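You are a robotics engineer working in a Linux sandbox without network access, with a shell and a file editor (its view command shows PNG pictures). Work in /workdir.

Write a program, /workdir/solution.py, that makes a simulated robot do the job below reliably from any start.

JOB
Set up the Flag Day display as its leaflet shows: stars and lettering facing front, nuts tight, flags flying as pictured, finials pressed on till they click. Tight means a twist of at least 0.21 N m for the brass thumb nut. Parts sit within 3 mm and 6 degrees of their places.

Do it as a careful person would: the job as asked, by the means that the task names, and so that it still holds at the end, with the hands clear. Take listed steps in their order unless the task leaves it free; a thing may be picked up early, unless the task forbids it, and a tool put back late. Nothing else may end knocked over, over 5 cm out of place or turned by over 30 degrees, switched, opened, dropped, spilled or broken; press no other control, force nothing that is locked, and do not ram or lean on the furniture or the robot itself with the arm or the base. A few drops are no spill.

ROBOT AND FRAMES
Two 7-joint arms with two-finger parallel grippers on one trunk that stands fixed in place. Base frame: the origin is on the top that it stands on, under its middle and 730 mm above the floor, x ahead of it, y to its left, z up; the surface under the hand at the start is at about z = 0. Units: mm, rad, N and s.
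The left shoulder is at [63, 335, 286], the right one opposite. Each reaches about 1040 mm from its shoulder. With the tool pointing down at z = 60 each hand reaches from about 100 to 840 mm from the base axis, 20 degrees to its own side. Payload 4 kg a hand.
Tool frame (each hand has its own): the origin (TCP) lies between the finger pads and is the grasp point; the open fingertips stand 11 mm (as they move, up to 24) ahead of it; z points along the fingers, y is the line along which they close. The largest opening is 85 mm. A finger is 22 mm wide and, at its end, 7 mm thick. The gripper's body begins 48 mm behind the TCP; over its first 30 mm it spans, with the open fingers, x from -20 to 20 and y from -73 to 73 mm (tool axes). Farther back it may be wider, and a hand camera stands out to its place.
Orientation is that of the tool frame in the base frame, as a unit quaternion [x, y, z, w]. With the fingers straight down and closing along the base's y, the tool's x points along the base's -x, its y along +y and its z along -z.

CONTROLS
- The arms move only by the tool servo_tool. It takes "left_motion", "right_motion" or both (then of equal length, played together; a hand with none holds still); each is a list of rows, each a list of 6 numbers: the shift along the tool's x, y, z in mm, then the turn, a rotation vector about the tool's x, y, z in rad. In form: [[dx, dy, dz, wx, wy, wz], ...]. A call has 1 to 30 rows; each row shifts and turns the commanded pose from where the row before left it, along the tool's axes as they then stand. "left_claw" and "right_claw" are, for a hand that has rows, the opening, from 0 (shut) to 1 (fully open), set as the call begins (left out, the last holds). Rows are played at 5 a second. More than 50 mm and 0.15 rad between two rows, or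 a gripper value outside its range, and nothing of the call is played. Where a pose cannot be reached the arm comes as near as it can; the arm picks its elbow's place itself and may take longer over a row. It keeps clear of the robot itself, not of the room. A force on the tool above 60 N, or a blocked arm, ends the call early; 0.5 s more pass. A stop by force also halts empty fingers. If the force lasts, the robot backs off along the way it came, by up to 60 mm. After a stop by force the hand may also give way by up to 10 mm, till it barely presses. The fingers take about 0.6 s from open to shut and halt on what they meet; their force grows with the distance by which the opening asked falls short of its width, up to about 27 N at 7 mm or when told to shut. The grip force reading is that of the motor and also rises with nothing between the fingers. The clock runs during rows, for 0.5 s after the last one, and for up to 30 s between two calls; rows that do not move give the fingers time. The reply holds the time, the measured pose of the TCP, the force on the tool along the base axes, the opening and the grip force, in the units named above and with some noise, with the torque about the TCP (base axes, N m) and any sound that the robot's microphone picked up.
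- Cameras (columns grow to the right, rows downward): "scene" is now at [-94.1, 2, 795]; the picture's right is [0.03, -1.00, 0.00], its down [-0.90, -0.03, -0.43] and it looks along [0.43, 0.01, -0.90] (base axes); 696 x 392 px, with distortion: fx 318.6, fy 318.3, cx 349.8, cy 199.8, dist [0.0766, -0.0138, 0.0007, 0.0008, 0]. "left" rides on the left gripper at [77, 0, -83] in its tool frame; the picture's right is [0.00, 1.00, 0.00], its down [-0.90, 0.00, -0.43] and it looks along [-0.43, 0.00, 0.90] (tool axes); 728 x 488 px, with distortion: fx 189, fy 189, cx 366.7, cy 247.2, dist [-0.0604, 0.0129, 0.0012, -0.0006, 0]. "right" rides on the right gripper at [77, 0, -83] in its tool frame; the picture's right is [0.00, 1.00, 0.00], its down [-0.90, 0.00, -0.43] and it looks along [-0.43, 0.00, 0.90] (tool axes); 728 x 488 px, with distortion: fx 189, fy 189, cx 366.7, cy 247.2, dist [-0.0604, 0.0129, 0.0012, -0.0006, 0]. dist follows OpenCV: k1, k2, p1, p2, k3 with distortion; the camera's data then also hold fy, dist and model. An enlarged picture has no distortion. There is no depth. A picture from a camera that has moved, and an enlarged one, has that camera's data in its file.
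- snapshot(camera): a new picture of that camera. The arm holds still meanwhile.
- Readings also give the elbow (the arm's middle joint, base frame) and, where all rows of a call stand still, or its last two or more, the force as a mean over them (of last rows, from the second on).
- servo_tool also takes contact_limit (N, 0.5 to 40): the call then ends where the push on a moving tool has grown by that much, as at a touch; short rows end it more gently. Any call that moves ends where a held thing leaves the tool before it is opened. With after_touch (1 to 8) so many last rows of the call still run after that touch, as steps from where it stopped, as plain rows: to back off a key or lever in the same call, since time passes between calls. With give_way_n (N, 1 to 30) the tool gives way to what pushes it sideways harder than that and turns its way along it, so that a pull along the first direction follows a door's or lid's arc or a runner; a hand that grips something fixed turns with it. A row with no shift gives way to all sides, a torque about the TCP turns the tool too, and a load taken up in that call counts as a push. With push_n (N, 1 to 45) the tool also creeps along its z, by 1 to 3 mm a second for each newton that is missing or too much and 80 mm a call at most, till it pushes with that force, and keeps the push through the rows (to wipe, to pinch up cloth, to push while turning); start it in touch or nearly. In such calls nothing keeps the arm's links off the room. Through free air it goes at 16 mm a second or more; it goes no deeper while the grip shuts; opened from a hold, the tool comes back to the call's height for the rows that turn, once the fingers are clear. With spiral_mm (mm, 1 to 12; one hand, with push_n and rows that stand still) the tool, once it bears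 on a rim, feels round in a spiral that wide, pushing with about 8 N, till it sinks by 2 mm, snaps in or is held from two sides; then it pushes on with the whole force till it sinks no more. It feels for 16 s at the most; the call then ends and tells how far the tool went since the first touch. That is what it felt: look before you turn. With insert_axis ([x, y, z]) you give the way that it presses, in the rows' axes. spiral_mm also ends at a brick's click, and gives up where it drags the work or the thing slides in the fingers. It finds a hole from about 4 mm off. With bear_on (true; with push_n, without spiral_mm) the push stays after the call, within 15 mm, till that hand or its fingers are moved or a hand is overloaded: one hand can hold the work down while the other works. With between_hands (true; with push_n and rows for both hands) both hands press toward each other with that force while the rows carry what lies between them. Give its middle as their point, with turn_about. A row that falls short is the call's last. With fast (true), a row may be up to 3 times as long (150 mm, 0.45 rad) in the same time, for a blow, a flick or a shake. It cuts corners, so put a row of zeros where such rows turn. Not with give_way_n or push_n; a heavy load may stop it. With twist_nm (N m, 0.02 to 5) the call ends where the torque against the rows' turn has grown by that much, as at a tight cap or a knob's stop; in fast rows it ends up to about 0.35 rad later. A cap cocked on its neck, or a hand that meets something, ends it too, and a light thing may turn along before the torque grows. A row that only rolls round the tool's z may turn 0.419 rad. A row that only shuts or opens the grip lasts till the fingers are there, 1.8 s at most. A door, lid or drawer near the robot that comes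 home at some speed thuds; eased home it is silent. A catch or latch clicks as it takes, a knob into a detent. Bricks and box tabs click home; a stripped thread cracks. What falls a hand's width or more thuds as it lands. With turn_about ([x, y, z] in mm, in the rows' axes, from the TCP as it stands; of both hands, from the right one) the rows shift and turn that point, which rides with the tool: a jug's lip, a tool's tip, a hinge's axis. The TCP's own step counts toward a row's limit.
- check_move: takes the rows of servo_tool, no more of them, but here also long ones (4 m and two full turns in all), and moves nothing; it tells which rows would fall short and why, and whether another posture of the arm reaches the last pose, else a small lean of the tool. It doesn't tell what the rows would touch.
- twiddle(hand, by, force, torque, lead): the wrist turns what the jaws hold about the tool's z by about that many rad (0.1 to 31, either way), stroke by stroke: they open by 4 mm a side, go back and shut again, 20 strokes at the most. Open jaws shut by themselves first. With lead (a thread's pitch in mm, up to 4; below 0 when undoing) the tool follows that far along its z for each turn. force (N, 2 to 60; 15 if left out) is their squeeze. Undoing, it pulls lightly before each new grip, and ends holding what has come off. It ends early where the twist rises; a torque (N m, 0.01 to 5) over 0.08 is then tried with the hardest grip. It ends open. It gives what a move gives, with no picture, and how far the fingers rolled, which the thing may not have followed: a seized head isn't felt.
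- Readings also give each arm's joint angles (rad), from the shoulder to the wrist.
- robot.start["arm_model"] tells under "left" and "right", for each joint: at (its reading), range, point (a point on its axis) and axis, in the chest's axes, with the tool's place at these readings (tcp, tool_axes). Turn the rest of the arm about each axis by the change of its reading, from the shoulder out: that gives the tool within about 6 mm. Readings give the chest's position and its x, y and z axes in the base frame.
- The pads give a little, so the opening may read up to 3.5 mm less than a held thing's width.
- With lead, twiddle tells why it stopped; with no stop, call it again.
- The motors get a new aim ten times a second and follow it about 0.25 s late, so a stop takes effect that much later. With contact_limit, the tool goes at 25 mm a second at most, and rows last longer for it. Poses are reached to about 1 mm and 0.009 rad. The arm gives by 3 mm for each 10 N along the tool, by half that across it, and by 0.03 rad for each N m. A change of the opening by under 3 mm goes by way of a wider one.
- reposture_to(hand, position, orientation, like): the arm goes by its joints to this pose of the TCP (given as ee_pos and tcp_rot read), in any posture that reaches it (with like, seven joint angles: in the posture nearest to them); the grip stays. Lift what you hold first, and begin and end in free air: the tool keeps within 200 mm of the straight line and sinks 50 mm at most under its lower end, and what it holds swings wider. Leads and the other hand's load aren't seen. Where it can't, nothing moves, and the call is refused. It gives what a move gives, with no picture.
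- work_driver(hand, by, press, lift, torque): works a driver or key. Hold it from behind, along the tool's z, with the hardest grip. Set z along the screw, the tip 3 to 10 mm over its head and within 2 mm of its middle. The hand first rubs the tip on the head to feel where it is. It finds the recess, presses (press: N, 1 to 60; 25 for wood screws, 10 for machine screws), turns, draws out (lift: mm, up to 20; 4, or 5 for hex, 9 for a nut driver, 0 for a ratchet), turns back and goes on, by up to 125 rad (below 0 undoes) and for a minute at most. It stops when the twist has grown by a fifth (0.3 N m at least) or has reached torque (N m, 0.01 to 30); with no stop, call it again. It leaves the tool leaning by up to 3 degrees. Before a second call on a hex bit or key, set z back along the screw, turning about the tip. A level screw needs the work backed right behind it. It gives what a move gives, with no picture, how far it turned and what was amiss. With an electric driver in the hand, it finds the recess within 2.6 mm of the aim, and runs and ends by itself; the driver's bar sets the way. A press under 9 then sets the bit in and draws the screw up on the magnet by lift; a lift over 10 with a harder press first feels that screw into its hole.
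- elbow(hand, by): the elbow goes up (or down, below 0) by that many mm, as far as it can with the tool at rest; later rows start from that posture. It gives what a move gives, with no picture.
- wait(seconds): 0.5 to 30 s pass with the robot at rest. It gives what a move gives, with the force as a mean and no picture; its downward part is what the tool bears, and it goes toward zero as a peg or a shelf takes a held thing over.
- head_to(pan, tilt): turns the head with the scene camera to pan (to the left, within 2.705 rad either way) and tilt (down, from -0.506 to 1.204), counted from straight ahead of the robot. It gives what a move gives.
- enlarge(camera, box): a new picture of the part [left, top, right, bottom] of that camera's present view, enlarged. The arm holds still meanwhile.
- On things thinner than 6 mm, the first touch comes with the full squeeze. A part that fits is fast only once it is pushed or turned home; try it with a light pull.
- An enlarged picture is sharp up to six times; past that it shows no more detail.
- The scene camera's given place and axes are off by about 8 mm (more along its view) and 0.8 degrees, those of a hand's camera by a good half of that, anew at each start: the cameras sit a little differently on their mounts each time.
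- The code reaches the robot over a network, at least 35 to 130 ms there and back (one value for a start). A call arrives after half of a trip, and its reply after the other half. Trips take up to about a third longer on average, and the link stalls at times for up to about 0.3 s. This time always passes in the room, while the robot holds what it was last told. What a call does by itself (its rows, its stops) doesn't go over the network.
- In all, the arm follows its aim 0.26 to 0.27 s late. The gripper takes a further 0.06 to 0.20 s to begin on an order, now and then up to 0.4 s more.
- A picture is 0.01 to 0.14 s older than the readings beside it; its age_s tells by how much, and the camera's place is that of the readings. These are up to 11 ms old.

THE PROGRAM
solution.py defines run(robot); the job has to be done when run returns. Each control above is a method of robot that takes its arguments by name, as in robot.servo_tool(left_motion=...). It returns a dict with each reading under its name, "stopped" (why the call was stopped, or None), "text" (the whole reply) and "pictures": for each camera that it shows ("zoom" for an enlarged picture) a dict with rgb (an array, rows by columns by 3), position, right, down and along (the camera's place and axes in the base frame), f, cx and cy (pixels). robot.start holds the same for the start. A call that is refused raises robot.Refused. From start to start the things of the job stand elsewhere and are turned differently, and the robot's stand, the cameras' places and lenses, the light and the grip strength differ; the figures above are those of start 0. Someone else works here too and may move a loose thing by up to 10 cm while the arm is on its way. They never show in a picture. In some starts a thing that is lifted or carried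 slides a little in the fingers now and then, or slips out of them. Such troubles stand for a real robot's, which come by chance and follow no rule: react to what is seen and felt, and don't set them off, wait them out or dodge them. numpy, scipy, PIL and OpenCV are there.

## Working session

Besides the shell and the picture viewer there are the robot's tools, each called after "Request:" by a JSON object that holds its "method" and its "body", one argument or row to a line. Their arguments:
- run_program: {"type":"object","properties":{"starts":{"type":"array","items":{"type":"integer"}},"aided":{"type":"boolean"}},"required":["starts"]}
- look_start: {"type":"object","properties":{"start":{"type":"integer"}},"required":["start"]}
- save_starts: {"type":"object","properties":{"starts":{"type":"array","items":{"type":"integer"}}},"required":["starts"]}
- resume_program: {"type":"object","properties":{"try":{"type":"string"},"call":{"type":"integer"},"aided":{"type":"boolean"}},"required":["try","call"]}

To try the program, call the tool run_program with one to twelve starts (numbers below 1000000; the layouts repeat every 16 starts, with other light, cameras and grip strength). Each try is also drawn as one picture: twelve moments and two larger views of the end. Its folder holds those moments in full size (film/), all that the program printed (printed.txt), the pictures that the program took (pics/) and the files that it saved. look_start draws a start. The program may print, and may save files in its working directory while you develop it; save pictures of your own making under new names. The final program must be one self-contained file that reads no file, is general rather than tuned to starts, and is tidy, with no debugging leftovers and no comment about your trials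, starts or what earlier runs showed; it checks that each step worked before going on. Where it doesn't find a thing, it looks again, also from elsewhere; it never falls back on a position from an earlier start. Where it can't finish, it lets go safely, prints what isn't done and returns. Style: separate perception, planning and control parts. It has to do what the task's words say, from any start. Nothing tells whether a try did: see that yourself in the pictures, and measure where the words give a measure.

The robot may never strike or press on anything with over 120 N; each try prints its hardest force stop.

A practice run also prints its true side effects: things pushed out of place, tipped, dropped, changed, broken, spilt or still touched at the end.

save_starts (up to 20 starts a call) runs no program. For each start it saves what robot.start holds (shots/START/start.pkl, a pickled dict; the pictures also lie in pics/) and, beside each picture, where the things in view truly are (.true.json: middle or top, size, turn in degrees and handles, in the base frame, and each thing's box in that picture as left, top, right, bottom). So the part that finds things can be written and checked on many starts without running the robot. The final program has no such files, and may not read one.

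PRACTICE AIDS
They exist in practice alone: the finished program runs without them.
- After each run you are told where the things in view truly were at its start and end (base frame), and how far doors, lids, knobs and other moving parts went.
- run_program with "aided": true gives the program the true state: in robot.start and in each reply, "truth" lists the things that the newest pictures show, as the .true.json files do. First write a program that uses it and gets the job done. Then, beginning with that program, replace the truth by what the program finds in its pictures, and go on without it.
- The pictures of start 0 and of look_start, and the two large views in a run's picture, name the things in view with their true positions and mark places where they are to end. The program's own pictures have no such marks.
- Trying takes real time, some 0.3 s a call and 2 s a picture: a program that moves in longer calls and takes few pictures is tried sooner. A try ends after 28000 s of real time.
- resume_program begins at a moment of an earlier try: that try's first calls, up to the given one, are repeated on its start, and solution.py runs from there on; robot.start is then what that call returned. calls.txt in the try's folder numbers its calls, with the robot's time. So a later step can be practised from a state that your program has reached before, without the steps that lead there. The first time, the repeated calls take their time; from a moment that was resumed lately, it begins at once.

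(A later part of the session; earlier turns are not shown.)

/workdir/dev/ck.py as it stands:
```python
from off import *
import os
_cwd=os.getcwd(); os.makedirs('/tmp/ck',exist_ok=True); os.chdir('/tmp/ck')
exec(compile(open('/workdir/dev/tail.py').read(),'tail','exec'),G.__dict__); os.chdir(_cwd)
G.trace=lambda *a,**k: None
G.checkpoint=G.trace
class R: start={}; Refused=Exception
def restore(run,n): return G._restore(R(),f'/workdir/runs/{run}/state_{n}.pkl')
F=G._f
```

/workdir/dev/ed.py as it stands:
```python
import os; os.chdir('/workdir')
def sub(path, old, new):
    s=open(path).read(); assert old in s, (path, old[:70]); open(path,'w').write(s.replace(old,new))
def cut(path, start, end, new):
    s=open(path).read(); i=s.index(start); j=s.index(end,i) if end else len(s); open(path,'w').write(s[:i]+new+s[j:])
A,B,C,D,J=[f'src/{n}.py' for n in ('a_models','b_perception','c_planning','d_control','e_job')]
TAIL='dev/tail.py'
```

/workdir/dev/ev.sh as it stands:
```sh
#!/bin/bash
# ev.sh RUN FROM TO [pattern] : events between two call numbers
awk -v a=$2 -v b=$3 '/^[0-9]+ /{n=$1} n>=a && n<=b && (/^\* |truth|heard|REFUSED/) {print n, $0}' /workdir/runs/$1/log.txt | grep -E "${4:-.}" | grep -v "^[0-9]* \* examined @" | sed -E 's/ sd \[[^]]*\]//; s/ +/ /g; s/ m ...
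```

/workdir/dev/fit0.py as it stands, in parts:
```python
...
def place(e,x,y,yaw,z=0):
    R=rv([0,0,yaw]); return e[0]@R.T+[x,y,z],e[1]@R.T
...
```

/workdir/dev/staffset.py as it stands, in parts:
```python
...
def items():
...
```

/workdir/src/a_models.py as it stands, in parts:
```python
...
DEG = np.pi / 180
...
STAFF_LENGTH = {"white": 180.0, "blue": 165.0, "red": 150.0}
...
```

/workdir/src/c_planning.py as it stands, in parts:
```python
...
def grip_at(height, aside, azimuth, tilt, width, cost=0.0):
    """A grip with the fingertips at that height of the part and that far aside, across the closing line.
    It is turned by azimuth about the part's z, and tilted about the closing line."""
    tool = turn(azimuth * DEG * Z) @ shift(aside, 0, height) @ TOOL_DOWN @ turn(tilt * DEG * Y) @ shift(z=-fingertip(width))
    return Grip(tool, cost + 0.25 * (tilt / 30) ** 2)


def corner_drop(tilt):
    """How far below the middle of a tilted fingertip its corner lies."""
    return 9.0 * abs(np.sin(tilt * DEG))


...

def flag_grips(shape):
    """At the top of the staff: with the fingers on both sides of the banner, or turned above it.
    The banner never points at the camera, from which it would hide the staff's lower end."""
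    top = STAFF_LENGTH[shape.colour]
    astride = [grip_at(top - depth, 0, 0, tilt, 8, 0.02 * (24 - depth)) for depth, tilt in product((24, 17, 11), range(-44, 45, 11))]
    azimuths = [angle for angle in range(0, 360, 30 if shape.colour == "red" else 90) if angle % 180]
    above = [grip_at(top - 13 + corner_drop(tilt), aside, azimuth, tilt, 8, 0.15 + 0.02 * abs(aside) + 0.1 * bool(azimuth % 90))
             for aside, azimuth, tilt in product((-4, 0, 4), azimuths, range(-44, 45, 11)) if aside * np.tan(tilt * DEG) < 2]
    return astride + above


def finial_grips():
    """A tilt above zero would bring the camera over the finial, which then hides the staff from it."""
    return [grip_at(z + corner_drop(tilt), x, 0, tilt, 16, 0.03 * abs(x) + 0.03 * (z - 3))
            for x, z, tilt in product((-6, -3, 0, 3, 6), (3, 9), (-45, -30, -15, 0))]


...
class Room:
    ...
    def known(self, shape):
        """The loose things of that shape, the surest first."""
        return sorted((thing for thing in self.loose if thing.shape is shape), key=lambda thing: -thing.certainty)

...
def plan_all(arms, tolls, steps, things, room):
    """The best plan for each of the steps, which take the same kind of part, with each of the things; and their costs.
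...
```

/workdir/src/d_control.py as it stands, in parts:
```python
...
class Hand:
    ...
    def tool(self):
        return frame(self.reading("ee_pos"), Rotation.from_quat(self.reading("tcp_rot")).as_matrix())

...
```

```bash
cd /workdir/dev; cat > t72.py <<'EOF'
from ck import *
import re
def tilt_of(g): return round(Rotation.from_matrix(g.tool[:3,:3]).as_euler('xyz')[1]/DEG)
for run in sys.argv[1:]:
    L=open(f'/workdir/runs/{run}/log.txt').read().split('\n'); ck=None
    for l in L:
        if l.startswith('# checkpoint'): ck=int(l.split()[-1])
        if re.match(r'\* plan (left|right) red flag',l): break
    job=restore(run,ck); steps=[s for s in job.stages[6] if s.thing is None]; room=job.place.room; out=run[-3:]
    for keep in (lambda g:True, lambda g:tilt_of(g)>-30):
        for s in steps: s.grips=[g for g in s.grips if keep(g)]
        plans,least=plan_all(job.arms,{'left':0,'right':0},steps,room.known(steps[0].shape),room)
        out+=' | '+' '.join('%s%d:%s%.2f(%d,%d)'%(steps[i].name[0],j,p.arm.side[0],p.cost,tilt_of(p.grip),Rotation.from_matrix(p.grip.tool[:3,:3]).as_euler('xyz')[2]/DEG) for (i,j),p in sorted(plans.items()) if i==0)
    print(out,flush=True)
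EOF
sed -n 537,592p ../src/c_planning.py
(python3 t72.py 039_start114 039_start120 041_start130 050_start143 039_start113 039_start121 050_start147 050_start139 & python3 t72.py 041_start126 041_start129 041_start133 041_start136 050_start140 050_start142 050_start145 041_start134; wait) 2>&1
```

```text
    return plans, least


def plan_stage(arms, tolls, steps, things, room):
    """Shares out the things among the steps, and plans the first of these steps; None if none can be taken."""
    plans, costs = plan_all(arms, tolls, steps, things, room)
    chosen = [plans[pair] for pair in zip(*linear_sum_assignment(np.minimum(costs, 100))) if pair in plans]
    return min(chosen, key=lambda plan: tolls[plan.arm.side], default=None)


def plan_detour(arms, tolls, step, thing, room):
    """Plans the first of the moves that bring the thing to where it can be seated from; None if there are none."""
    moves = room.detours(step, thing)
    stops = [Thing(step.shape, move.seat) for move in moves]
    if not moves:
        return None
    to_go = plan_all(arms, tolls, [step], stops, room)[1][0]
    plans, costs = plan_all(arms, tolls, moves, stops + [thing], room)
    for _ in range(2):
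        to_go = np.minimum(to_go, (1.5 + costs[:, :-1] + to_go[:, None]).min(axis=0))
    total = costs[:, -1] + to_go
    return plans[total.argmin(), len(stops)] if np.isfinite(total.min()) else None


def plan_regrip(arms, tolls, step, room):
    """Plans to take hold of a mounted finial, by its bulb."""
    grips = [grip_at(14, 0, 0, tilt, step.width) for tilt in range(-45, 46, 15)]
    plans = []
    for arm, other in zip(arms, reversed(arms)):
        boxes = room.boxes(without=step.thing) + other.boxes(other.parked)
        picks = pick_reaches(arm, step, [grip.tool for grip in grips], step.thing, boxes)
        plans += [Plan(arm, step, step.thing, grip, pick, grip.cost + pick.cost + tolls[arm.side]) for grip, pick in zip(grips, picks)]
    best = min(plans, key=lambda plan: plan.cost)
    if not np.isfinite(best.cost):
        raise Setback(f"no way to take hold of the {step.name}")
    return best


def free_roll(arm, posture, bulk, boxes):
    """How far the hand can roll back (below zero) and forth about its z from that posture.
    The elbow swivels along with a roll, to the side that spares the last joint."""
    ends = []
    for sense in (-1, 1):
        rolls = sense * np.arange(0, max(2.7 + sense * posture[6], 0.1), 0.1)
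        tools = arm.forward(posture[None])[0][0] @ np.array([turn(roll * Z) for roll in rolls])
        one, other = (arm.solve(tools, posture[2] + side * 0.5 * rolls)[0] for side in (-1, 1))
        postures = np.where(np.abs(one[:, 6:]) < np.abs(other[:, 6:]), one, other)
        blocked = np.flatnonzero((hand_crowding(tools, bulk, boxes) > 0.35) | (arm_crowding(arm, postures, boxes) > 0.6))
        ends.append(rolls[max(blocked[0] - 1, 0)] if len(blocked) else rolls[-1])
    return ends


def carried_bulk(shape, in_hand, opening):
    held = shape.balls.copy()
    held[:, :3] = carry(in_hand, held[:, :3])
    return np.vstack([hand_balls(opening), held])
126 | r0:l1.07(-33,30) r1:l1.16(-33,30) | r0:r1.23(11,90) r1:l1.40(44,-150)
114 | r0:l1.38(-44,30) r1:r1.69(11,90) | r0:r1.42(0,-60) r1:r1.69(11,90)
129 | r0:r0.64(0,-60) r1:r0.83(0,-60) | r0:r0.64(0,-60) r1:r0.83(0,-60)
120 | r0:l1.30(-44,30) r1:r1.62(11,90) | r0:r1.37(0,-60) r1:r1.62(11,90)
130 | r0:l1.25(-44,30) r1:r1.73(11,90) | r0:l1.48(44,-150) r1:r1.73(11,90)
133 | r0:l1.01(-33,59) r1:l1.03(-22,59) | r0:l1.02(-22,59) r1:l1.03(-22,59)
136 | r0:l0.81(-33,30) r1:r1.31(11,90) | r0:r1.03(0,-60) r1:r1.31(11,90)
143 | r0:l1.16(-44,30) r1:r2.09(11,90) | r0:l1.16(-22,30) r1:r2.09(11,90)
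140 | r0:r0.66(0,-90) r1:l0.67(-33,59) | r0:r0.66(0,-90) r1:l0.73(33,-120)
113 | r0:l0.75(-33,59) r1:r1.10(0,-60) | r0:l0.83(33,-120) r1:r1.10(0,-60)
142 | r0:l1.07(-33,30) r1:l1.15(-33,30) | r0:r1.23(11,90) r1:l1.40(44,-150)
121 | r0:r0.99(0,-60) r1:r1.34(11,90) | r0:r0.99(0,-60) r1:r1.34(11,90)
145 | r0:l0.71(-33,59) r1:r0.96(0,-60) | r0:r0.77(0,-60) r1:r0.96(0,-60)
147 | r0:l0.87(-22,30) r1:l0.88(-22,30) | r0:l0.87(-22,30) r1:l0.88(-22,30)
134 | r0:l0.77(-22,30) r1:l1.06(22,-150) | r0:l0.77(-22,30) r1:l1.06(22,-150)
139 | r0:l0.83(-22,59) | r0:l0.83(-22,59)
```

```bash
cd /workdir/dev; python3 - <<'EOF'
from ed import *
cut(C, "def flag_grips(shape):", "def finial_grips():", '''def flag_grips(shape):
    """At the top of the staff: with the fingers on both sides of the banner, or turned above it. The camera must see the
    staff's lower end: so the banner never points at it, and no tilt makes it look along the staff."""
    top, tilts = STAFF_LENGTH[shape.colour], range(-22, 45, 11)
    astride = [grip_at(top - depth, 0, 0, tilt, 8, 0.02 * (24 - depth)) for depth, tilt in product((24, 17, 11), tilts)]
    azimuths = [angle for angle in range(0, 360, 30 if shape.colour == "red" else 90) if angle % 180]
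    above = [grip_at(top - 13 + corner_drop(tilt), aside, azimuth, tilt, 8, 0.15 + 0.02 * abs(aside) + 0.1 * bool(azimuth % 90))
             for aside, azimuth, tilt in product((-4, 0, 4), azimuths, tilts) if aside * np.tan(tilt * DEG) < 2]
    return astride + above


''')
EOF
cd ..; W=190 dev/ev.sh 050_start146 180 310 | head -40; awk '$1>=186 && $1<=196' runs/050_start146/log.txt | grep -E "^[0-9]" | cut -c1-170; grep checkpoint runs/050_start146/log.txt | tr '\n' ' '
```

```text
182 * twists [-0.14, 0.36, 0.5, 0.56, 0.37, 0.25, 0.14, -0.02, 0.43, 0.42, 0.33, 0.2, 0.05, 0.06, 0.47, 0.41]
185 * inspect right nut <363.7 -164.9 43.8 | 0.00 0.00 -147.4> fit[sup 0.90/0.77 n 107 v [0.13 0.55 0.11]] @o018
185 * plan plaque right 1.04 <-50.1 0.00 55.0 | 180.0 30.0 180.0> <307.3 -69.3 5.80 | 0.00 0.00 -87.4>
188 * pick plaque <470.4 -27.4 5.00 | 0.00 0.00 -97.9> fit[sup 0.88/0.00 n 127 v [0.28 0.65 0. ]] @o019
192 * setback while seating: the right arm was stopped: stopped in row 1 (right hand): the held thing left the tool; the commanded pose is now the measured one
192 * SETBACK the right arm was stopped: stopped in row 1 (right hand): the held thing left the tool; the commanded pose is now the measured one
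197 * seen plaque <470.1 -25.4 5.00 | 0.00 0.00 81.9> fit[sup 1.00/1.00 n 60 v [0.16 0. 0. ]]
202 * examined plaque <471.4 -18.1 7.57 | -4.17 -2.79 84.6> fit[sup 0.66/0.51 n 126 v [ 3.09 -0.57 2.49]] @o020
202 * stars 0.03
202 * SETBACK the part for the plaque cannot be got at
204 * seen plaque <471.9 -22.4 5.00 | 0.00 0.00 79.8> fit[sup 0.74/0.43 n 39 v [0.61 1.46 0. ]]
209 * examined plaque <471.2 -17.7 7.90 | -3.87 -2.66 84.7> fit[sup 0.65/0.00 n 126 v [ 3.28 -0.19 2.83]] @o022
209 * stars 0.03
209 * SETBACK the part for the plaque cannot be got at
211 * seen plaque <472.3 -23.0 5.00 | 0.00 0.00 79.7> fit[sup 0.66/0.36 n 57 v [0.41 1.63 0. ]]
216 * examined plaque <470.5 -17.1 8.08 | -2.96 -3.07 84.4> fit[sup 0.69/0.53 n 135 v [3.1 0.12 3.03]] @o024
216 * stars 0.03
216 * SETBACK the part for the plaque cannot be got at
220 * seen plaque <470.5 -23.4 5.00 | 0.00 0.00 82.2> fit[sup 0.85/0.67 n 40 v [-1.19 1.41 0. ]]
226 * examined plaque <474.6 -25.0 5.00 | 0.00 0.00 76.5> fit[sup 0.50/0.14 n 118 v [-0.17 0.02 0. ]] @o026
228 * seen plaque <471.0 -23.0 5.00 | 0.00 0.00 81.4> fit[sup 0.97/1.00 n 67 v [0.08 2.68 0. ]]
233 * examined plaque <470.8 -17.8 8.37 | -2.93 -3.46 84.2> fit[sup 0.69/0.57 n 133 v [ 3.17 -0.68 3.31]] @o028
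233 * stars 0.03
233 * SETBACK the part for the plaque cannot be got at
235 * seen plaque <471.8 -23.2 5.00 | 0.00 0.00 80.2> fit[sup 0.95/0.50 n 52 v [0.52 0.91 0. ]]
240 * examined plaque <471.1 -17.5 7.91 | -3.69 -2.76 84.6> fit[sup 0.67/0.53 n 128 v [ 3.16 -0.32 2.84]] @o030
240 * stars 0.03
240 * SETBACK the part for the plaque cannot be got at
242 * seen plaque <472.6 -22.5 5.00 | 0.00 0.00 79.1> fit[sup 0.77/0.53 n 36 v [1.52 0.48 0. ]]
247 * examined plaque <466.1 -19.2 5.00 | 0.00 0.00 86.4> fit[sup 0.58/0.25 n 110 v [-0.01 -0.09 0. ]] @o032
249 * seen plaque <472.3 -22.3 5.00 | 0.00 0.00 79.5> fit[sup 0.70/0.41 n 42 v [1.75 2.05 0. ]]
254 * examined plaque <466.2 -19.7 5.00 | 0.00 0.00 86.4> fit[sup 0.56/0.29 n 106 v [-0.06 -1.03 0. ]] @o034
257 * seen plaque <471.1 -21.8 5.00 | 0.00 0.00 81.0> fit[sup 0.98/0.67 n 50 v [-0.1 0.85 0. ]]
262 * examined plaque <471.1 -18.9 9.07 | -2.55 -3.84 83.9> fit[sup 0.74/0.66 n 146 v [ 3.45 -1.92 4.01]] @o036
262 * stars 0.09
262 * SETBACK the part for the plaque cannot be got at
264 * seen plaque <472.6 -22.4 5.00 | 0.00 0.00 79.5> fit[sup 0.84/0.67 n 37 v [1.5 2.13 0. ]]
269 * examined plaque <470.5 -17.4 7.91 | -2.89 -3.02 84.4> fit[sup 0.71/0.51 n 138 v [2.96 0.23 2.85]] @o038
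269 * stars 0.03
269 * SETBACK the part for the plaque cannot be got at
186 servo {claw: 0.21} 2r0 r t415 p[363.8 -165.0 124.6] F[0.4 -0.3 0.7] w18.5 g0 
187 repos  r t419 p[476.8 22.3 114.6] F[1.1 0.1 -0.3] w18.5 g0 dq0.01 
188 enlar {'right' 'box': [285 168 454 281]}
189 servo {lim: 6.0} 12r[28.07 0.41 47.29] r t422 p[477.6 23.8 59.7] F[-0.4 -0.6 0.1] w18.5 g0 
190 servo {claw: 0.0} 3r0 r t424 p[477.6 23.9 59.7] F[0.7 -0.5 -0.3] w6.1 g33 
191 servo  6r[-20.0 0.0 -34.64] r t425 p[477.2 23.2 100.4] F[0.0 -0.3 -0.1] w0.0 g25 
192 servo  4r[-29.9 -0.7 -52.38] r t426 p[477.1 22.9 99.9] F[0.6 -0.4 -0.3] w0.0 g25  row 1 (right hand): the held thing left the tool; the commanded pose is now the meas
193 servo {claw: 0.13} 2r0 r t428 p[477.2 23.2 100.6] F[-0.7 -0.1 0.3] w10.9 g0 
194 servo {lim: 10.0} 9r[-20.0 0.0 -34.64] r t430 p[477.4 22.9 140.3] F[-0.4 1.0 1.0] w10.9 g0 
195 servo {claw: 1.0} 2r0 r t432 p[477.5 23.0 140.4] F[0.3 0.2 -0.4] w84.8 g0 
196 repos  r t442 p[504.9 70.6 246.8] F[-0.6 0.6 0.1] w84.8 g0 dq0.01 
# checkpoint 39 # checkpoint 50 # checkpoint 57 # checkpoint 69 # checkpoint 76 # checkpoint 88 # checkpoint 130 # checkpoint 143 # checkpoint 185 # checkpoint 194 # checkpoint 202 # checkpoint 209 # checkpoint 216 # checkpoint 233 # checkpoint 240 # checkpoint 262 # checkpoint 269 # checkpoint 283 
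```

```bash
cd /workdir; wc -l src/*.py; ls dev | tr '\n' ' '; ls runs | tail -15
```

```text
   373 src/a_models.py
   654 src/b_perception.py
   592 src/c_planning.py
   230 src/d_control.py
   798 src/e_job.py
  2647 total
__pycache__ build.sh cal0.npy cal8.npy cal8b.npy cases.py ck.py dry.py e1.py ed.py ev.sh exset.py fit0.py kin0.py lib0.py log.sh m8.pkl mont.py off.py shapefit.py staffset.py sum.sh t0.py t1.py t10.py t11.py t12.py t13.py t14.py t15.py t16.py t17.py t18.py t19.py t2.py t20.py t21.py t22.py t23.py t24.py t25.py t26.py t27.py t28.py t29.py t3.py t30.py t31.py t32.py t33.py t34.py t35.py t36.py t37.py t38.py t39.py t4.py t40.py t41.py t42.py t43.py t44.py t45.py t46.py t47.py t48.py t49.py t5.py t50.py t51.py t6.py t60.py t61.py t7.py t70.py t71.py t72.py t8.py t9.py tail.py trials.sh x1.py x2.py x3.py x4.py x5.py 047_start134
048_start134
049_start134
050_start137
050_start138
050_start139
050_start140
050_start141
050_start142
050_start143
050_start144
050_start145
050_start146
050_start147
050_start148
```

```bash
cd /workdir; cat src/e_job.py
```

```text
# ======================================================================================
# The job
# ======================================================================================

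def around(pose, points, margin):
    """The points as the pose carries them, spread out by the margin."""
    return np.vstack([carry(pose, points) + margin * way for way in np.vstack([np.eye(3), -np.eye(3)])])


def square(centre, half, top=0.0):
    return block((centre[0] - half, centre[0] + half), (centre[1] - half, centre[1] + half), (0, top))


class Workplace:
    """The robot at its table: gets the hands about and keeps what is known of the room up to date."""

    def __init__(self, robot):
        self.link = Link(robot)
        self.head, self.hands = Head(self.link), {side: Hand(self.link, side) for side in ("left", "right")}
        self.hand = None        # the hand that is at work; the other one is parked
        self.searches = 0       # how often a part has gone missing
        columns = [hand.arm.boxes(hand.posture)[0] for hand in self.hands.values()]
        self.room = Room(columns, min(-430.0, self.hands["right"].rightmost() - 12))

    # ---- Getting about ----

    def other(self, hand):
        return self.hands["left" if hand.side == "right" else "right"]

    def obstacles(self, hand=None):
        other = self.other(hand or self.hand)
        return self.room.boxes() + other.arm.boxes(other.posture)

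    def travel(self, goal, posture):
        self.hand.travel(goal, posture, self.obstacles())

    def park(self, hand):
        if np.abs(hand.posture - hand.arm.parked)[:6].max() > 0.1:
            hand.travel(hand.arm.forward(hand.arm.parked[None])[0][0], hand.arm.parked, self.obstacles(hand))

    def take_over(self, hand):
        """Brings that hand into play."""
        if self.hand is not hand:
            if self.hand:
                self.park(self.hand)
            self.hand = hand
        if not hand.calibrated:
            self.calibrate()

    def go_to_view(self, target, span, **wishes):
        """Brings a camera to where it sees the target: the working hand's or, if that cannot and is free, the other's."""
        first, second = self.hand, self.other(self.hand)
        for hand in [first, second] if first.calibrated and second.calibrated and not first.load else [first]:
            bulk, other = hand.bulk() if hand.load else hand_balls(FULL_OPENING), self.other(hand).arm
            tool, posture, cost = best_viewpoint(hand.arm, target, span, bulk, self.room.boxes() + other.boxes(other.parked), **wishes)
            if np.isfinite(cost):
                if hand is second:
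                    self.take_over(hand)
                if not hand.load:
                    hand.set_fingers(FULL_OPENING)
                return self.travel(tool, posture)
        raise Setback("no place to look from")

    # ---- Looking ----

    def look(self, points, screens=()):
        """A view from the working hand that knows what stands in the way."""
        fixed = TRUNK + [leaflet.boxes()[0] for leaflet in self.room.leaflets] + self.room.columns
        return self.hand.look(points, fixed + list(screens))

    def find_foot(self):
        """Finds the foot and the leaflets with the head's camera."""
        for pan in (-0.15, 0.3, -0.6):
            view = self.head.look(pan)
            leaflets = [Thing(LEAFLET, pose) for pose in find_leaflets(view)]
            view.screens = TRUNK + [box for hand in self.hands.values() for box in hand.arm.boxes(hand.posture)]
            view.screens += [leaflet.boxes()[0] for leaflet in leaflets]
            fits = [fit for _, fit in find_on_table(view, [standing(FOOT)], lambda point: 100 < point[0] < 650)]
            if fits and leaflets:
                self.room.foot, self.room.leaflets = Thing(FOOT, max(fits, key=lambda fit: fit.count).pose), leaflets
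                return
        raise Setback("the foot is not in sight")

    def calibrate(self):
        """Measures where the hand's camera really sits, and where the foot is, from views around the foot."""
        hand, foot, views = self.hand, self.room.foot, []
        span = max([260] + [box.corners()[:, 2].max() + 170 for box in boxes_of(self.room.mounted)])
        for offset, azimuth in ((0, -90), (-75, 180), (75, 180), (0, 90)):
            self.go_to_view(foot.pose[:3, 3] + offset * Y, span, azimuth=azimuth * DEG)
            if hand.camera.wood is None:
                hand.look()
            views.append(self.look(around(foot.pose, FOOT.points, 30), boxes_of(self.room.mounted)))
        guesses = [fit.pose for view in views[1:3] for _, fit in find_on_table(view, [standing(FOOT)])] if not self.room.mounted else []
        fit, mount = search_mount(views, hand.mount, [foot.pose] + sorted(guesses, key=lambda pose: distance(pose, foot.pose))[:2])
        for view in views:
            view.pose = view.tool @ mount
        pose = face_by_holes(FOOT, views, fit.pose) if not self.room.mounted else fit.pose
        if not fit.holds(0.6) or pose is None:
            raise Setback("the foot is not clear in the pictures")
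        fit, hand.mount = fit_mount(views, mount, pose)
        trace("calibrated", fit.pose, fit)
        hand.calibrated = True
        self.room.move_foot(fit.pose)

    def refind_display(self):
        """Looks from two sides whether the foot, with what is mounted on it, has been moved, and where to."""
        def refined(pose):
            for view, screens in zip(views, fixed):
                view.screens = screens + [box.moved(pose @ inverse(foot.pose)) for box in boxes_of(self.room.mounted)]
            return fit_on_table(FOOT, views, pose, 6)

        foot, views = self.room.foot, []
        span, asides = (320, (-0.7, 0.7)) if self.hand.load in (PLINTH, ARCH) else (400, (0.0,))    # these block the view ahead
        for azimuth in (-90, 90):
            self.go_to_view(foot.pose[:3, 3], span, azimuth=azimuth * DEG, asides=asides)
            views.append(self.look(square(foot.pose[:3, 3], 230), self.hand.load_boxes()))
        fixed, top = [view.screens for view in views], [foot, *self.room.mounted[:2]][-1]
        raised = (top.shape, shift(z=top.pose[2, 3]))
        found = [fit.pose for view in views for _, fit in find_on_table(view, [raised], lambda point: np.linalg.norm(point - top.pose[:3, 3]) < 170)]
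        found = [min((pose, pose @ turn(np.pi * Z)), key=lambda option: angle_between(option, top.pose)) for pose in found]
        fit = max((refined(pose @ inverse(top.pose) @ foot.pose) for pose in [top.pose] + found), key=lambda option: option.score)
        trace("display", inverse(foot.pose) @ fit.pose, fit, show=(views[0], FOOT, fit.pose))
        if fit.holds(0.7) and np.linalg.norm(carry(fit.pose, FOOT.points) - carry(foot.pose, FOOT.points), axis=1).max() > 2:
            self.room.move_foot(fit.pose)

    def on_free_table(self, point):
        behind = any(y > 0 and abs(x) < LEAFLET_HALF for x, y, _ in (carry(inverse(leaflet.pose), point) for leaflet in self.room.leaflets))
        near = 30 < point[0] < 720 and point[1] < self.room.foot.pose[1, 3] + 500
        return near and not behind and self.room.foot.boxes()[0].gaps(point) > 5

    def note(self, outline, fit, views):
        """Enters a loose part that was seen, or sharpens what is known of it."""
        thing = Thing(PLAQUE if outline is PLAQUE_IN_HOLDER else outline, fit.pose, fit.score, outline)
        if outline is ARCH:
            thing.pose = face_by_holes(ARCH, views, fit.pose)
        elif outline is PLAQUE_IN_HOLDER:
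            thing.pose = face_by_lettering(views, fit.pose) if fit.holds(0.85, 0.6) and fit.count > 22 else None
        elif outline is PLAQUE:
            faced = face_by_stars(views, fit.pose)
            thing.pose, thing.face_known = (fit.pose, False) if faced is None else (faced, True)
        if thing.pose is None:
            return
        same = [known for known in self.room.known(thing.shape) if np.linalg.norm(known.middle() - thing.middle()) < 16]
        if all(known.certainty < thing.certainty for known in same):
            self.room.loose = [known for known in self.room.loose if known not in same] + [thing]
            if outline is PLAQUE_IN_HOLDER:
                self.room.stands[HOLDER] = self.room.known(PLAQUE)[0].pose @ shift(z=-HOLDER_FLOOR)

    def overlook(self, centre, azimuth=None):
        """A view of the table around that spot."""
        self.go_to_view(centre * (1, 1, 0), 330, azimuth=azimuth)
        return self.look(square(centre, 170), self.room.screens())

    def scan(self, centre):
        """Notes the parts that stand around that spot."""
        view = self.overlook(centre)
        for shapes in ([PLINTH], [ARCH], [NUT, FINIAL], [PLAQUE]):
            for outline, fit in find_on_table(view, [standing(shape) for shape in shapes], self.on_free_table):
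                trace("seen", outline.name, fit.pose, fit)
                self.note(outline, fit, [view])

    def examine(self, thing):
        """Looks from two sides how a loose part really lies; forgets it if it is not there."""
        shape, views = thing.shape, []
        across = unit(thing.pose[:3, 1] * (1, 1, 0) + 0.2 * Y)
        try:
            for side in (across, -across):
                self.go_to_view(thing.middle(), 210 + shape.reach, side=side)
                views.append(self.look(around(thing.pose, shape.points, 25), self.room.screens()))
        finally:
            self.room.loose.remove(thing)
        props = self.room.stand_boxes() + boxes_of(self.room.things())
        outline, fit = locate_loose(shape, views, thing.pose, self.room.stand_boxes(), props)
        trace("examined", outline.name, fit.pose, fit, show=(views[0], outline, fit.pose))
        trace("examined", show=(views[1], outline, fit.pose))
        if fit.holds(0.62):
            self.note(outline, fit, views)

    def scan_rack(self):
        centre, views = self.room.foot.pose[:3, 3] - 270 * Y, []
        for dx in (90, -90):
            self.go_to_view(centre + (dx, 110, 100), 300, azimuth=-90 * DEG)
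            views.append(self.look(square(centre, 190, 190), boxes_of(self.room.mounted)))
        rack = find_rack(views, np.arange(60, 620, 2.0), np.arange(centre[1] - 220, centre[1] + 150, 2.0))
        if len(filled_slots(views, rack)) < 3:      # too few staffs to tell where the rack stands
            rack = self.room.stands.get(RACK)
        if rack is None:
            raise Setback("the rack of flags is not in sight")
        slots = filled_slots(views, rack)
        trace("rack", rack, slots)
        self.room.loose = [thing for thing in self.room.loose if thing.shape not in FLAGS.values()]
        self.room.loose += [Thing(FLAGS[RACK_ORDER[k]], rack @ rack_slot(k)) for k in slots]
        self.room.stands[RACK] = rack
        beyond = RACK.moved(rack).corners()[:, 1].min() - BANNER_LENGTH
        edge = find_table_edge(views, np.arange(beyond - 250, beyond, 2.0))
        trace("edge", edge, beyond)
        self.room.right_limit = min(self.room.right_limit, beyond - 30 if edge is None else edge + 5)

    def spots_from(self, near):
        """Spots that cover the table, from that one outwards."""
        spots = [np.array([x, self.room.foot.pose[1, 3] + dy, 0.0]) for x, dy in product((190, 420), (-220, -20, 180, 380))]
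        return [near] + sorted(spots, key=lambda spot: np.linalg.norm(spot - near))

    def survey(self):
        for hand in self.hands.values():
            self.park(hand)
        self.find_foot()
        with suppress(Setback):     # its camera is best measured while the foot is bare
            self.take_over(self.hands["left"])
        self.take_over(self.hands["right"])
        foot = self.room.foot.pose[:3, 3]
        for dx, dy in ((110, 0), (-130, 0), (-40, 250)):
            self.scan(foot + (dx, dy, 0))
        self.scan_rack()
        for spot in self.spots_from(foot + (-100, 100, 0))[:6]:
            if any(self.room.missing(shape, self.room.things()) for shape in KIT if shape not in FLAGS.values()):
                with suppress(Setback):
                    self.scan(spot)
        for thing in self.room.things():
            trace(thing.shape.name, thing.pose, thing.certainty)

    def look_again(self, shape, near):
        """Looks for a missing part, from ever other sides: near that spot, and everywhere if there is no other one to go on with."""
        def unclaimed(point):
            return self.on_free_table(point) and all(np.linalg.norm((point - thing.middle())[:2]) > 12 for thing in self.room.loose)

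        self.searches += 1
        if shape in FLAGS.values():
            return self.scan_rack()
        known, spots = len(self.room.known(shape)), self.spots_from(near)
        itinerary = [(0.0, near), (2.0, near)] + ([] if known else list(product((0.0, 2.0), spots[1:])))
        for azimuth, spot in itinerary:
            with suppress(Setback):
                found = find_on_table(self.overlook(spot, azimuth + self.searches), ways_to_lie(shape), unclaimed)
                for _, fit in sorted(found, key=lambda pair: -pair[1].score)[:2]:
                    trace("seen", shape.name, fit.pose, fit)
                    self.room.loose.append(Thing(shape, fit.pose))
                    self.examine(self.room.loose[-1])
                    if len(self.room.known(shape)) > known:
                        return

    def sight_flag(self, step, finial=None):
        """Where the flag of that step really is and how its banner flies; None if it, or the finial on it, is not there."""
        flag = Thing(step.shape, sagged(step.goal(), SOCKET_DEPTH / 2))
        banner, normal = flag.boxes()[1], self.room.foot.pose[:3, 1]
        top = carry(flag.pose @ finial_seat(flag.shape.colour), FINIAL.points)
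        screens = boxes_of(thing for thing in self.room.mounted if thing not in (step.thing, finial))
        best, needed = None, 0.45
        for attempt in range(3):
            if attempt or not self.hand.sees(np.vstack([banner.corners(), top]), normal):
                azimuth = (None, 90 * DEG, -90 * DEG)[attempt]
                self.go_to_view(banner.pose[:3, 3], 190 + 40 * attempt, azimuth=azimuth, across=normal, asides=(0.0, -0.8, 0.8))
            view = self.look(np.vstack([around(flag.pose, flag.shape.points, 15), around(np.eye(4), top, 8), banner.corners()]), screens)
            fits = fit_crowned_staff(flag.shape, view, flag.pose) if finial else [fit_mounted_staff(flag.shape, view, flag.pose)]
            pose, agreement = find_banner(flag.shape, view, fits[0].pose)
            trace("flag", *fits, inverse(flag.pose) @ pose, agreement, show=(view, flag.shape, fits[0].pose))
            if all(fit.holds(0.4) for fit in fits) and agreement > needed:
                best, needed = pose, agreement
            if needed > (0.85 if finial else 0.45):
                break
        return best


class Handling:
    """Takes one part, in the working hand, from where it lies to the seat of its step."""
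< truncated lines 268-490 >
...PLINTH, ARCH)
        for attempt in range(10):
            if attempt % 2 and on_studs:
                self.centre_by_feel()
            elif attempt:
                self.stir(1.9 * attempt)
            trace("stirred" if attempt else "down", self.offset())
            if self.offset()[2, 3] > 6:
                hand.feel_towards(self.tool_for(shift(z=3)), 5.0, 2.0)
            touched = hand.press_towards(self.tool_for(shift(z=min(self.offset()[2, 3], 0) - 6)), 4.0 + 0.5 * attempt)
            trace("home", self.offset())
            if self.offset()[2, 3] < -2.5:      # it has slid past its seat
                break
            leeway = min(2.5 + attempt * (0.5 if on_studs else 3.0), 9.0)       # it may have slid in the fingers unseen
            if touched and self.offset()[2, 3] < leeway:
                return
        raise Setback(f"the {self.step.name} does not come home")

    def slot_in(self):
        """Sets the plaque in with its held end first, and draws that end against the end of the slot."""
        hand, end = self.hand, np.sign(inverse(self.hand.in_hand)[0, 3]) * X

        def slanted(inset, height, angle):
            return frame((PLAQUE_HALF - inset) * end + height * Z) @ turn(angle * np.cross(Z, end)) @ frame(-PLAQUE_HALF * end)

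        self.enter(slanted(6, 0, 6 * DEG), 4.0)
        for height, angle, force in ((5, 6 * DEG, 4.0), (1, 0.0, 4.0), (-3, 0.0, 6.0)):
            inset = PLAQUE_HALF - carry(inverse(self.goal()) @ hand.aim @ hand.in_hand, PLAQUE_HALF * end) @ end
            hand.feel_towards(self.tool_for(slanted(inset + 0.5, height, angle)), force, 1.0)
            touched = hand.press_towards(frame((inset + 5) * self.goal()[:3, :3] @ end) @ hand.aim, 2.5)
            trace("drawn", self.offset())
        if not touched or self.offset()[2, 3] > 6:
            raise Setback(f"the {self.step.name} does not settle in its slot")

    def press_on(self):
        """Presses the finial on till it clicks: as it is held, and if it slides in the fingers, on its point."""
        hand, clicks = self.hand, self.place.link.clicks
        for depth, force in ((5.5, 11.0), (9.0, 14.0)):
            touched = hand.press_towards(self.tool_for(shift(z=-depth)), force)
            trace("pressed", force, self.offset())
            if self.place.link.clicks > clicks:
                return
        if not touched or np.linalg.norm(self.offset()[:3, 3]) > 2.5:
            raise Setback(f"the {self.step.name} does not go onto the staff")
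        hand.set_fingers(self.step.width + 5)
        hand.load = None
        for force in (16.0, 26.0):
            tips, over = hand.aim @ shift(z=fingertip(4)), self.goal() @ shift(z=FINIAL_HEIGHT + 12)
            hand.glide(frame(over[:3, 3] - tips[:3, 3]) @ hand.aim, 10.0)
            hand.set_fingers(4.0)
            hand.press_towards(frame(-26 * self.way_out) @ hand.aim, force)
            if self.place.link.clicks > clicks:
                return hand.move_by(12 * self.way_out)
        raise Setback(f"the {self.step.name} does not click")

    def screw_down(self):
        """Turns the nut, which is held on the start of its thread, stroke by stroke till it is tight."""
        hand, width, goal, lead = self.hand, self.step.width, self.goal(), THREAD_PITCH / (2 * np.pi)
        back, forth = free_roll(hand.arm, hand.posture, hand_balls(width + 9) + (0, 0, -3, 0), self.place.obstacles())
        trace("roll", back, forth)
        if forth - back < 0.7:
            raise Setback(f"no room to turn the {self.step.name}")
        first = [self.tool_for(shift(z=THREAD_LENGTH - 0.5 - lead * roll) @ turn(-roll * Z))
                 for roll in np.arange(0, min(forth, 3.0) + 0.01, 0.13)]
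        hand.play(rows_through([hand.aim] + first))
        turned = roll = 0.13 * (len(first) - 1)
        hand.load, seated = None, False
        for _ in range(int(75 / (forth - back)) + 3):
            height = 0.0 if seated else max(THREAD_LENGTH - lead * turned, 0.0)
            start = goal @ shift(z=height) @ turn(-back * Z) @ grip_at(2.3, 0, 0, 0, width).tool
            there = hand.aim @ turn((back - roll) * Z)
            hand.play([STILL] * 2 + rolling_rows(back - roll) + rows_between(there, start, 5.0), width + 8)
            if seated:
                hand.squeeze()
                twists = []
                for _ in range(int(min(2.4, forth - back) / 0.15)):
                    hand.play(rolling_rows(0.15), 0.0)
                    twists.append(-hand.reading("torque") @ hand.tool[:3, 2])
                trace("twists", np.array(twists))
                if max(twists) > TIGHT:
                    return
                roll, seated = back + 0.15 * len(twists), False
            else:
                reply = hand.play([STILL] * 3 + rolling_rows(forth - back, min(height, lead * (forth - back))), 0.0, twist_nm=0.16)
                roll = back + (-heading(inverse(goal @ turn(-back * Z)) @ hand.tool @ TOOL_DOWN) + 0.3) % (2 * np.pi) - 0.3
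                turned, seated = turned + roll - back, bool(reply["stopped"])
                trace("stroke", turned, hand.posture, hand.reading("elbow"))
                if not hand.holds(width):
                    raise Setback(f"the {self.step.name} is not on its stud")
        raise Setback(f"the {self.step.name} does not get tight")

    def insert(self):
        if self.shape is PLAQUE:
            self.slot_in()
        elif self.shape is NUT:
            self.touch_off()
            self.enter(np.eye(4), 1.3)
            self.screw_down()
        elif self.shape is FINIAL:
            self.enter(np.eye(4), 3.0, rounds=(2, 2, 3))
            self.press_on()
        else:
            self.enter(np.eye(4), 6.0)
            self.slide_home()

    def turn_flag(self, plan, angle):
        """Turns a flag in its socket by its finial."""
        hand, finial = self.hand, plan.pick.part
        self.way_out = finial[:3, 2]
        hand.set_fingers(self.step.width + self.step.play)
        self.place.travel(plan.pick.hover, plan.pick.posture)
        hand.feel_towards(finial @ plan.grip.tool, 3.0)
        if distance(hand.tool, finial @ plan.grip.tool) < 5:
            hand.squeeze()
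        if hand.holds(self.step.width):
            hand.glide(finial @ turn(angle * Z) @ plan.grip.tool, 1.0)
        self.let_go()

    def back_out(self):
        """Draws the held part out of its seat, if it is in or near it."""
        x, y, height = self.offset()[:3, 3]
        if np.hypot(x, y) < 25 and -30 < height < self.step.entry + 15:
            self.hand.feel_towards(frame((self.step.entry + 20 - height) * self.way_out) @ self.hand.aim, 10.0)

    def seat(self):
        for attempt in range(4):
            try:
                if attempt == 2:
                    self.place.refind_display()
                self.hover(self.goal() if attempt else None)
                checkpoint(self.place, step=self.step, like=self.like)
                return self.insert()
            except Setback as setback:
                trace("setback while seating:", setback)
                if not self.hand.load or not self.hand.holds(self.step.width):
                    raise
                self.back_out()
        raise Setback(f"the {self.step.name} cannot be seated")

    def inspect(self):
        """Checks that the part sits in its place, and enters it as mounted; or else, if it is there at all, as loose."""
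        goal = self.step.goal() @ self.like
        if self.shape in FLAGS.values():
            self.step.thing = Thing(self.shape, sagged(goal, SOCKET_DEPTH / 2))
            self.room.mounted.append(self.step.thing)
            try:
                pose = self.place.sight_flag(self.step)
            finally:
                self.room.mounted.pop()
                self.step.thing = None
        elif self.shape is FINIAL:
            pose = goal
        else:
            screens = boxes_of(thing for thing in [self.room.foot] + self.room.mounted if self.shape is not PLINTH)
            view = self.place.look(around(goal, self.shape.points, 12), screens)
            fit = locate_seated(self.shape, view, goal)
            trace("inspect", self.step.name, goal, fit, show=(view, self.shape, fit.pose))
            pose = fit.pose if fit.holds(0.3) else None
        true_state(self.place, self.step)
        if pose is None:
            raise Setback(f"the {self.step.name} is not seen in its place")
        askew = (inverse(goal) @ pose)[2, 3] > 2.8 or goal[:3, 2] @ pose[:3, 2] < np.cos(4.5 * DEG)
        if askew and self.shape is not NUT and not self.step.retaken:
            trace("MISPLACED", inverse(goal) @ pose)
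            self.step.retaken = True
            self.room.loose.append(Thing(self.shape, pose, np.inf))
            raise Setback(f"the {self.step.name} sits askew")
        if self.shape in FLAGS.values():
            goal = sagged(goal, SOCKET_DEPTH / 2) @ turn(heading(inverse(goal) @ pose) * Z)
        self.step.thing = Thing(self.shape, goal)
        self.room.mounted.append(self.step.thing)

    def break_off(self):
        """After a setback: frees the hand, and returns the spot near which the part should be."""
        hand = self.hand
        if self.grip:
            self.grip.cost += 0.15      # so that another one gets its turn
        if hand.load and hand.holds(self.step.width):
            try:
                self.put_back()
            except Setback as setback:
                trace("not put back:", setback)
                hand.feel_towards(shift(z=45) @ hand.aim, 10.0)
                self.set_down()
        else:
            hand.load = None
            hand.set_fingers(max(self.step.width, hand.opening) + 5)
            hand.feel_towards(frame(40 * self.way_out) @ hand.aim, 10.0)
        return hand.tool[:3, 3] * (1, 1, 0)


class Job:
    """Goes through the leaflet's steps, and tries again after setbacks."""
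    SETBACKS = 10       # in a row
    DETOURS = 16        # in all

    def __init__(self, robot):
        self.place = Workplace(robot)
        self.arms = [hand.arm for hand in self.place.hands.values()]
        self.foot, self.stages = leaflet_steps()
        self.handling = None
        self.last_spot = None       # where a part was last missed
        self.detours = 0

    def persist(self, action):
        for remaining in reversed(range(self.SETBACKS)):
            try:
                return action()
            except Setback as setback:
                trace("SETBACK", setback)
                if self.handling:
                    handling, self.handling = self.handling, None
                    self.last_spot = handling.break_off()
                if not remaining:
                    raise

    def do_one_of(self, steps):
        place, room, shape = self.place, self.place.room, steps[0].shape
        checkpoint(place)
        if room.missing(shape, room.things()) and (self.last_spot is not None or not room.known(shape)):
            place.look_again(shape, room.foot.pose[:3, 3] if self.last_spot is None else self.last_spot)
        self.last_spot = None
        if not room.known(shape):
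            raise DeadEnd(f"no part for the {steps[0].name} is to be found")
        things = room.known(shape)[:len(steps)]
        plan = plan_stage(self.arms, self.tolls(), steps, things, room) if things[0].face_known else None
        if plan is None:
            return self.make_ready(steps[0], things[0])
        handling = self.fetch(plan)
        handling.seat()
        handling.let_go()
        self.handling, self.last_spot = None, plan.step.goal()[:3, 3]
        handling.inspect()
        self.last_spot = None

    def fetch(self, plan):
        trace("plan", plan.step.name, plan.arm.side, plan.cost, plan.grip.tool, plan.step.goal())
        self.place.take_over(self.place.hands[plan.arm.side])
        self.handling = Handling(self.place, plan.step)
        self.handling.fetch(plan)
        return self.handling

    def make_ready(self, step, thing):
        """Moves or turns a part that cannot be seated from where it lies."""
        room = self.place.room
        plan = plan_detour(self.arms, self.tolls(), step, thing, room)
        self.detours += 1
        if self.detours > self.DETOURS:
            raise DeadEnd(f"the part for the {step.name} cannot be made ready")
        if plan is None:
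            room.loose.remove(thing)
            raise Setback(f"the part for the {step.name} cannot be got at")
        handling = self.fetch(plan)
        handling.source, handling.taken_at = replace(plan.thing, pose=plan.step.seat, outline=None), None
        handling.put_back()
        self.handling, self.last_spot = None, plan.step.seat[:3, 3]
        if step.shape not in FLAGS.values():
            self.place.examine(room.loose[-1])

    def do_all(self):
        if self.foot.thing is None:
            self.persist(self.place.survey)
            self.foot.thing = self.place.room.foot
        for steps in self.stages:
            while todo := [step for step in steps if step.thing is None]:
                self.persist(lambda: self.do_one_of(todo))
        checkpoint(self.place)
        for tolerance in STRAIGHT:
            if not any([self.persist(lambda: self.straighten(finial, tolerance)) for finial in self.stages[-1]]):
                return
        raise Setback("the flags do not stay straight")

    def straighten(self, finial, tolerance):
        """Looks how the flag under that finial flies and, if need be, turns it. Returns whether it had to."""
        place, flag = self.place, finial.base
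        pose = place.sight_flag(flag, finial.thing)
        if pose is None:
            raise Setback(f"the {flag.name} is not seen with its finial")
        flag.thing.pose = pose
        finial.thing.pose, twist = finial.goal(), flag.twist()
        trace("twist", flag.name, twist / DEG)
        true_state(place, flag)
        if abs(twist) < tolerance:
            return False
        plan = plan_regrip(self.arms, self.tolls(), finial, place.room)
        place.take_over(place.hands[plan.arm.side])
        self.handling = Handling(place, finial)
        self.handling.turn_flag(plan, -twist)
        self.handling, flag.thing.pose = None, pose @ turn(-twist * Z)
        return True

    def tolls(self):
        """What it costs to bring each hand into play."""
        return {side: 0.0 if hand is self.place.hand else 0.25 if hand.calibrated else 0.5 for side, hand in self.place.hands.items()}

    def undone(self):
        return [step.name for steps in self.stages for step in steps if step.thing is None]


def run(robot):
    job = Job(robot)
    try:
        job.do_all()
    except (Setback, DeadEnd) as reason:
        trace('STOPPED', reason)
        print(f"Stopped, because {reason}. Not done: {', '.join(job.undone()) or 'the last check'}.")
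    if job.place.hand and not job.place.hand.load:
        with suppress(Setback):
            job.place.park(job.place.hand)
```

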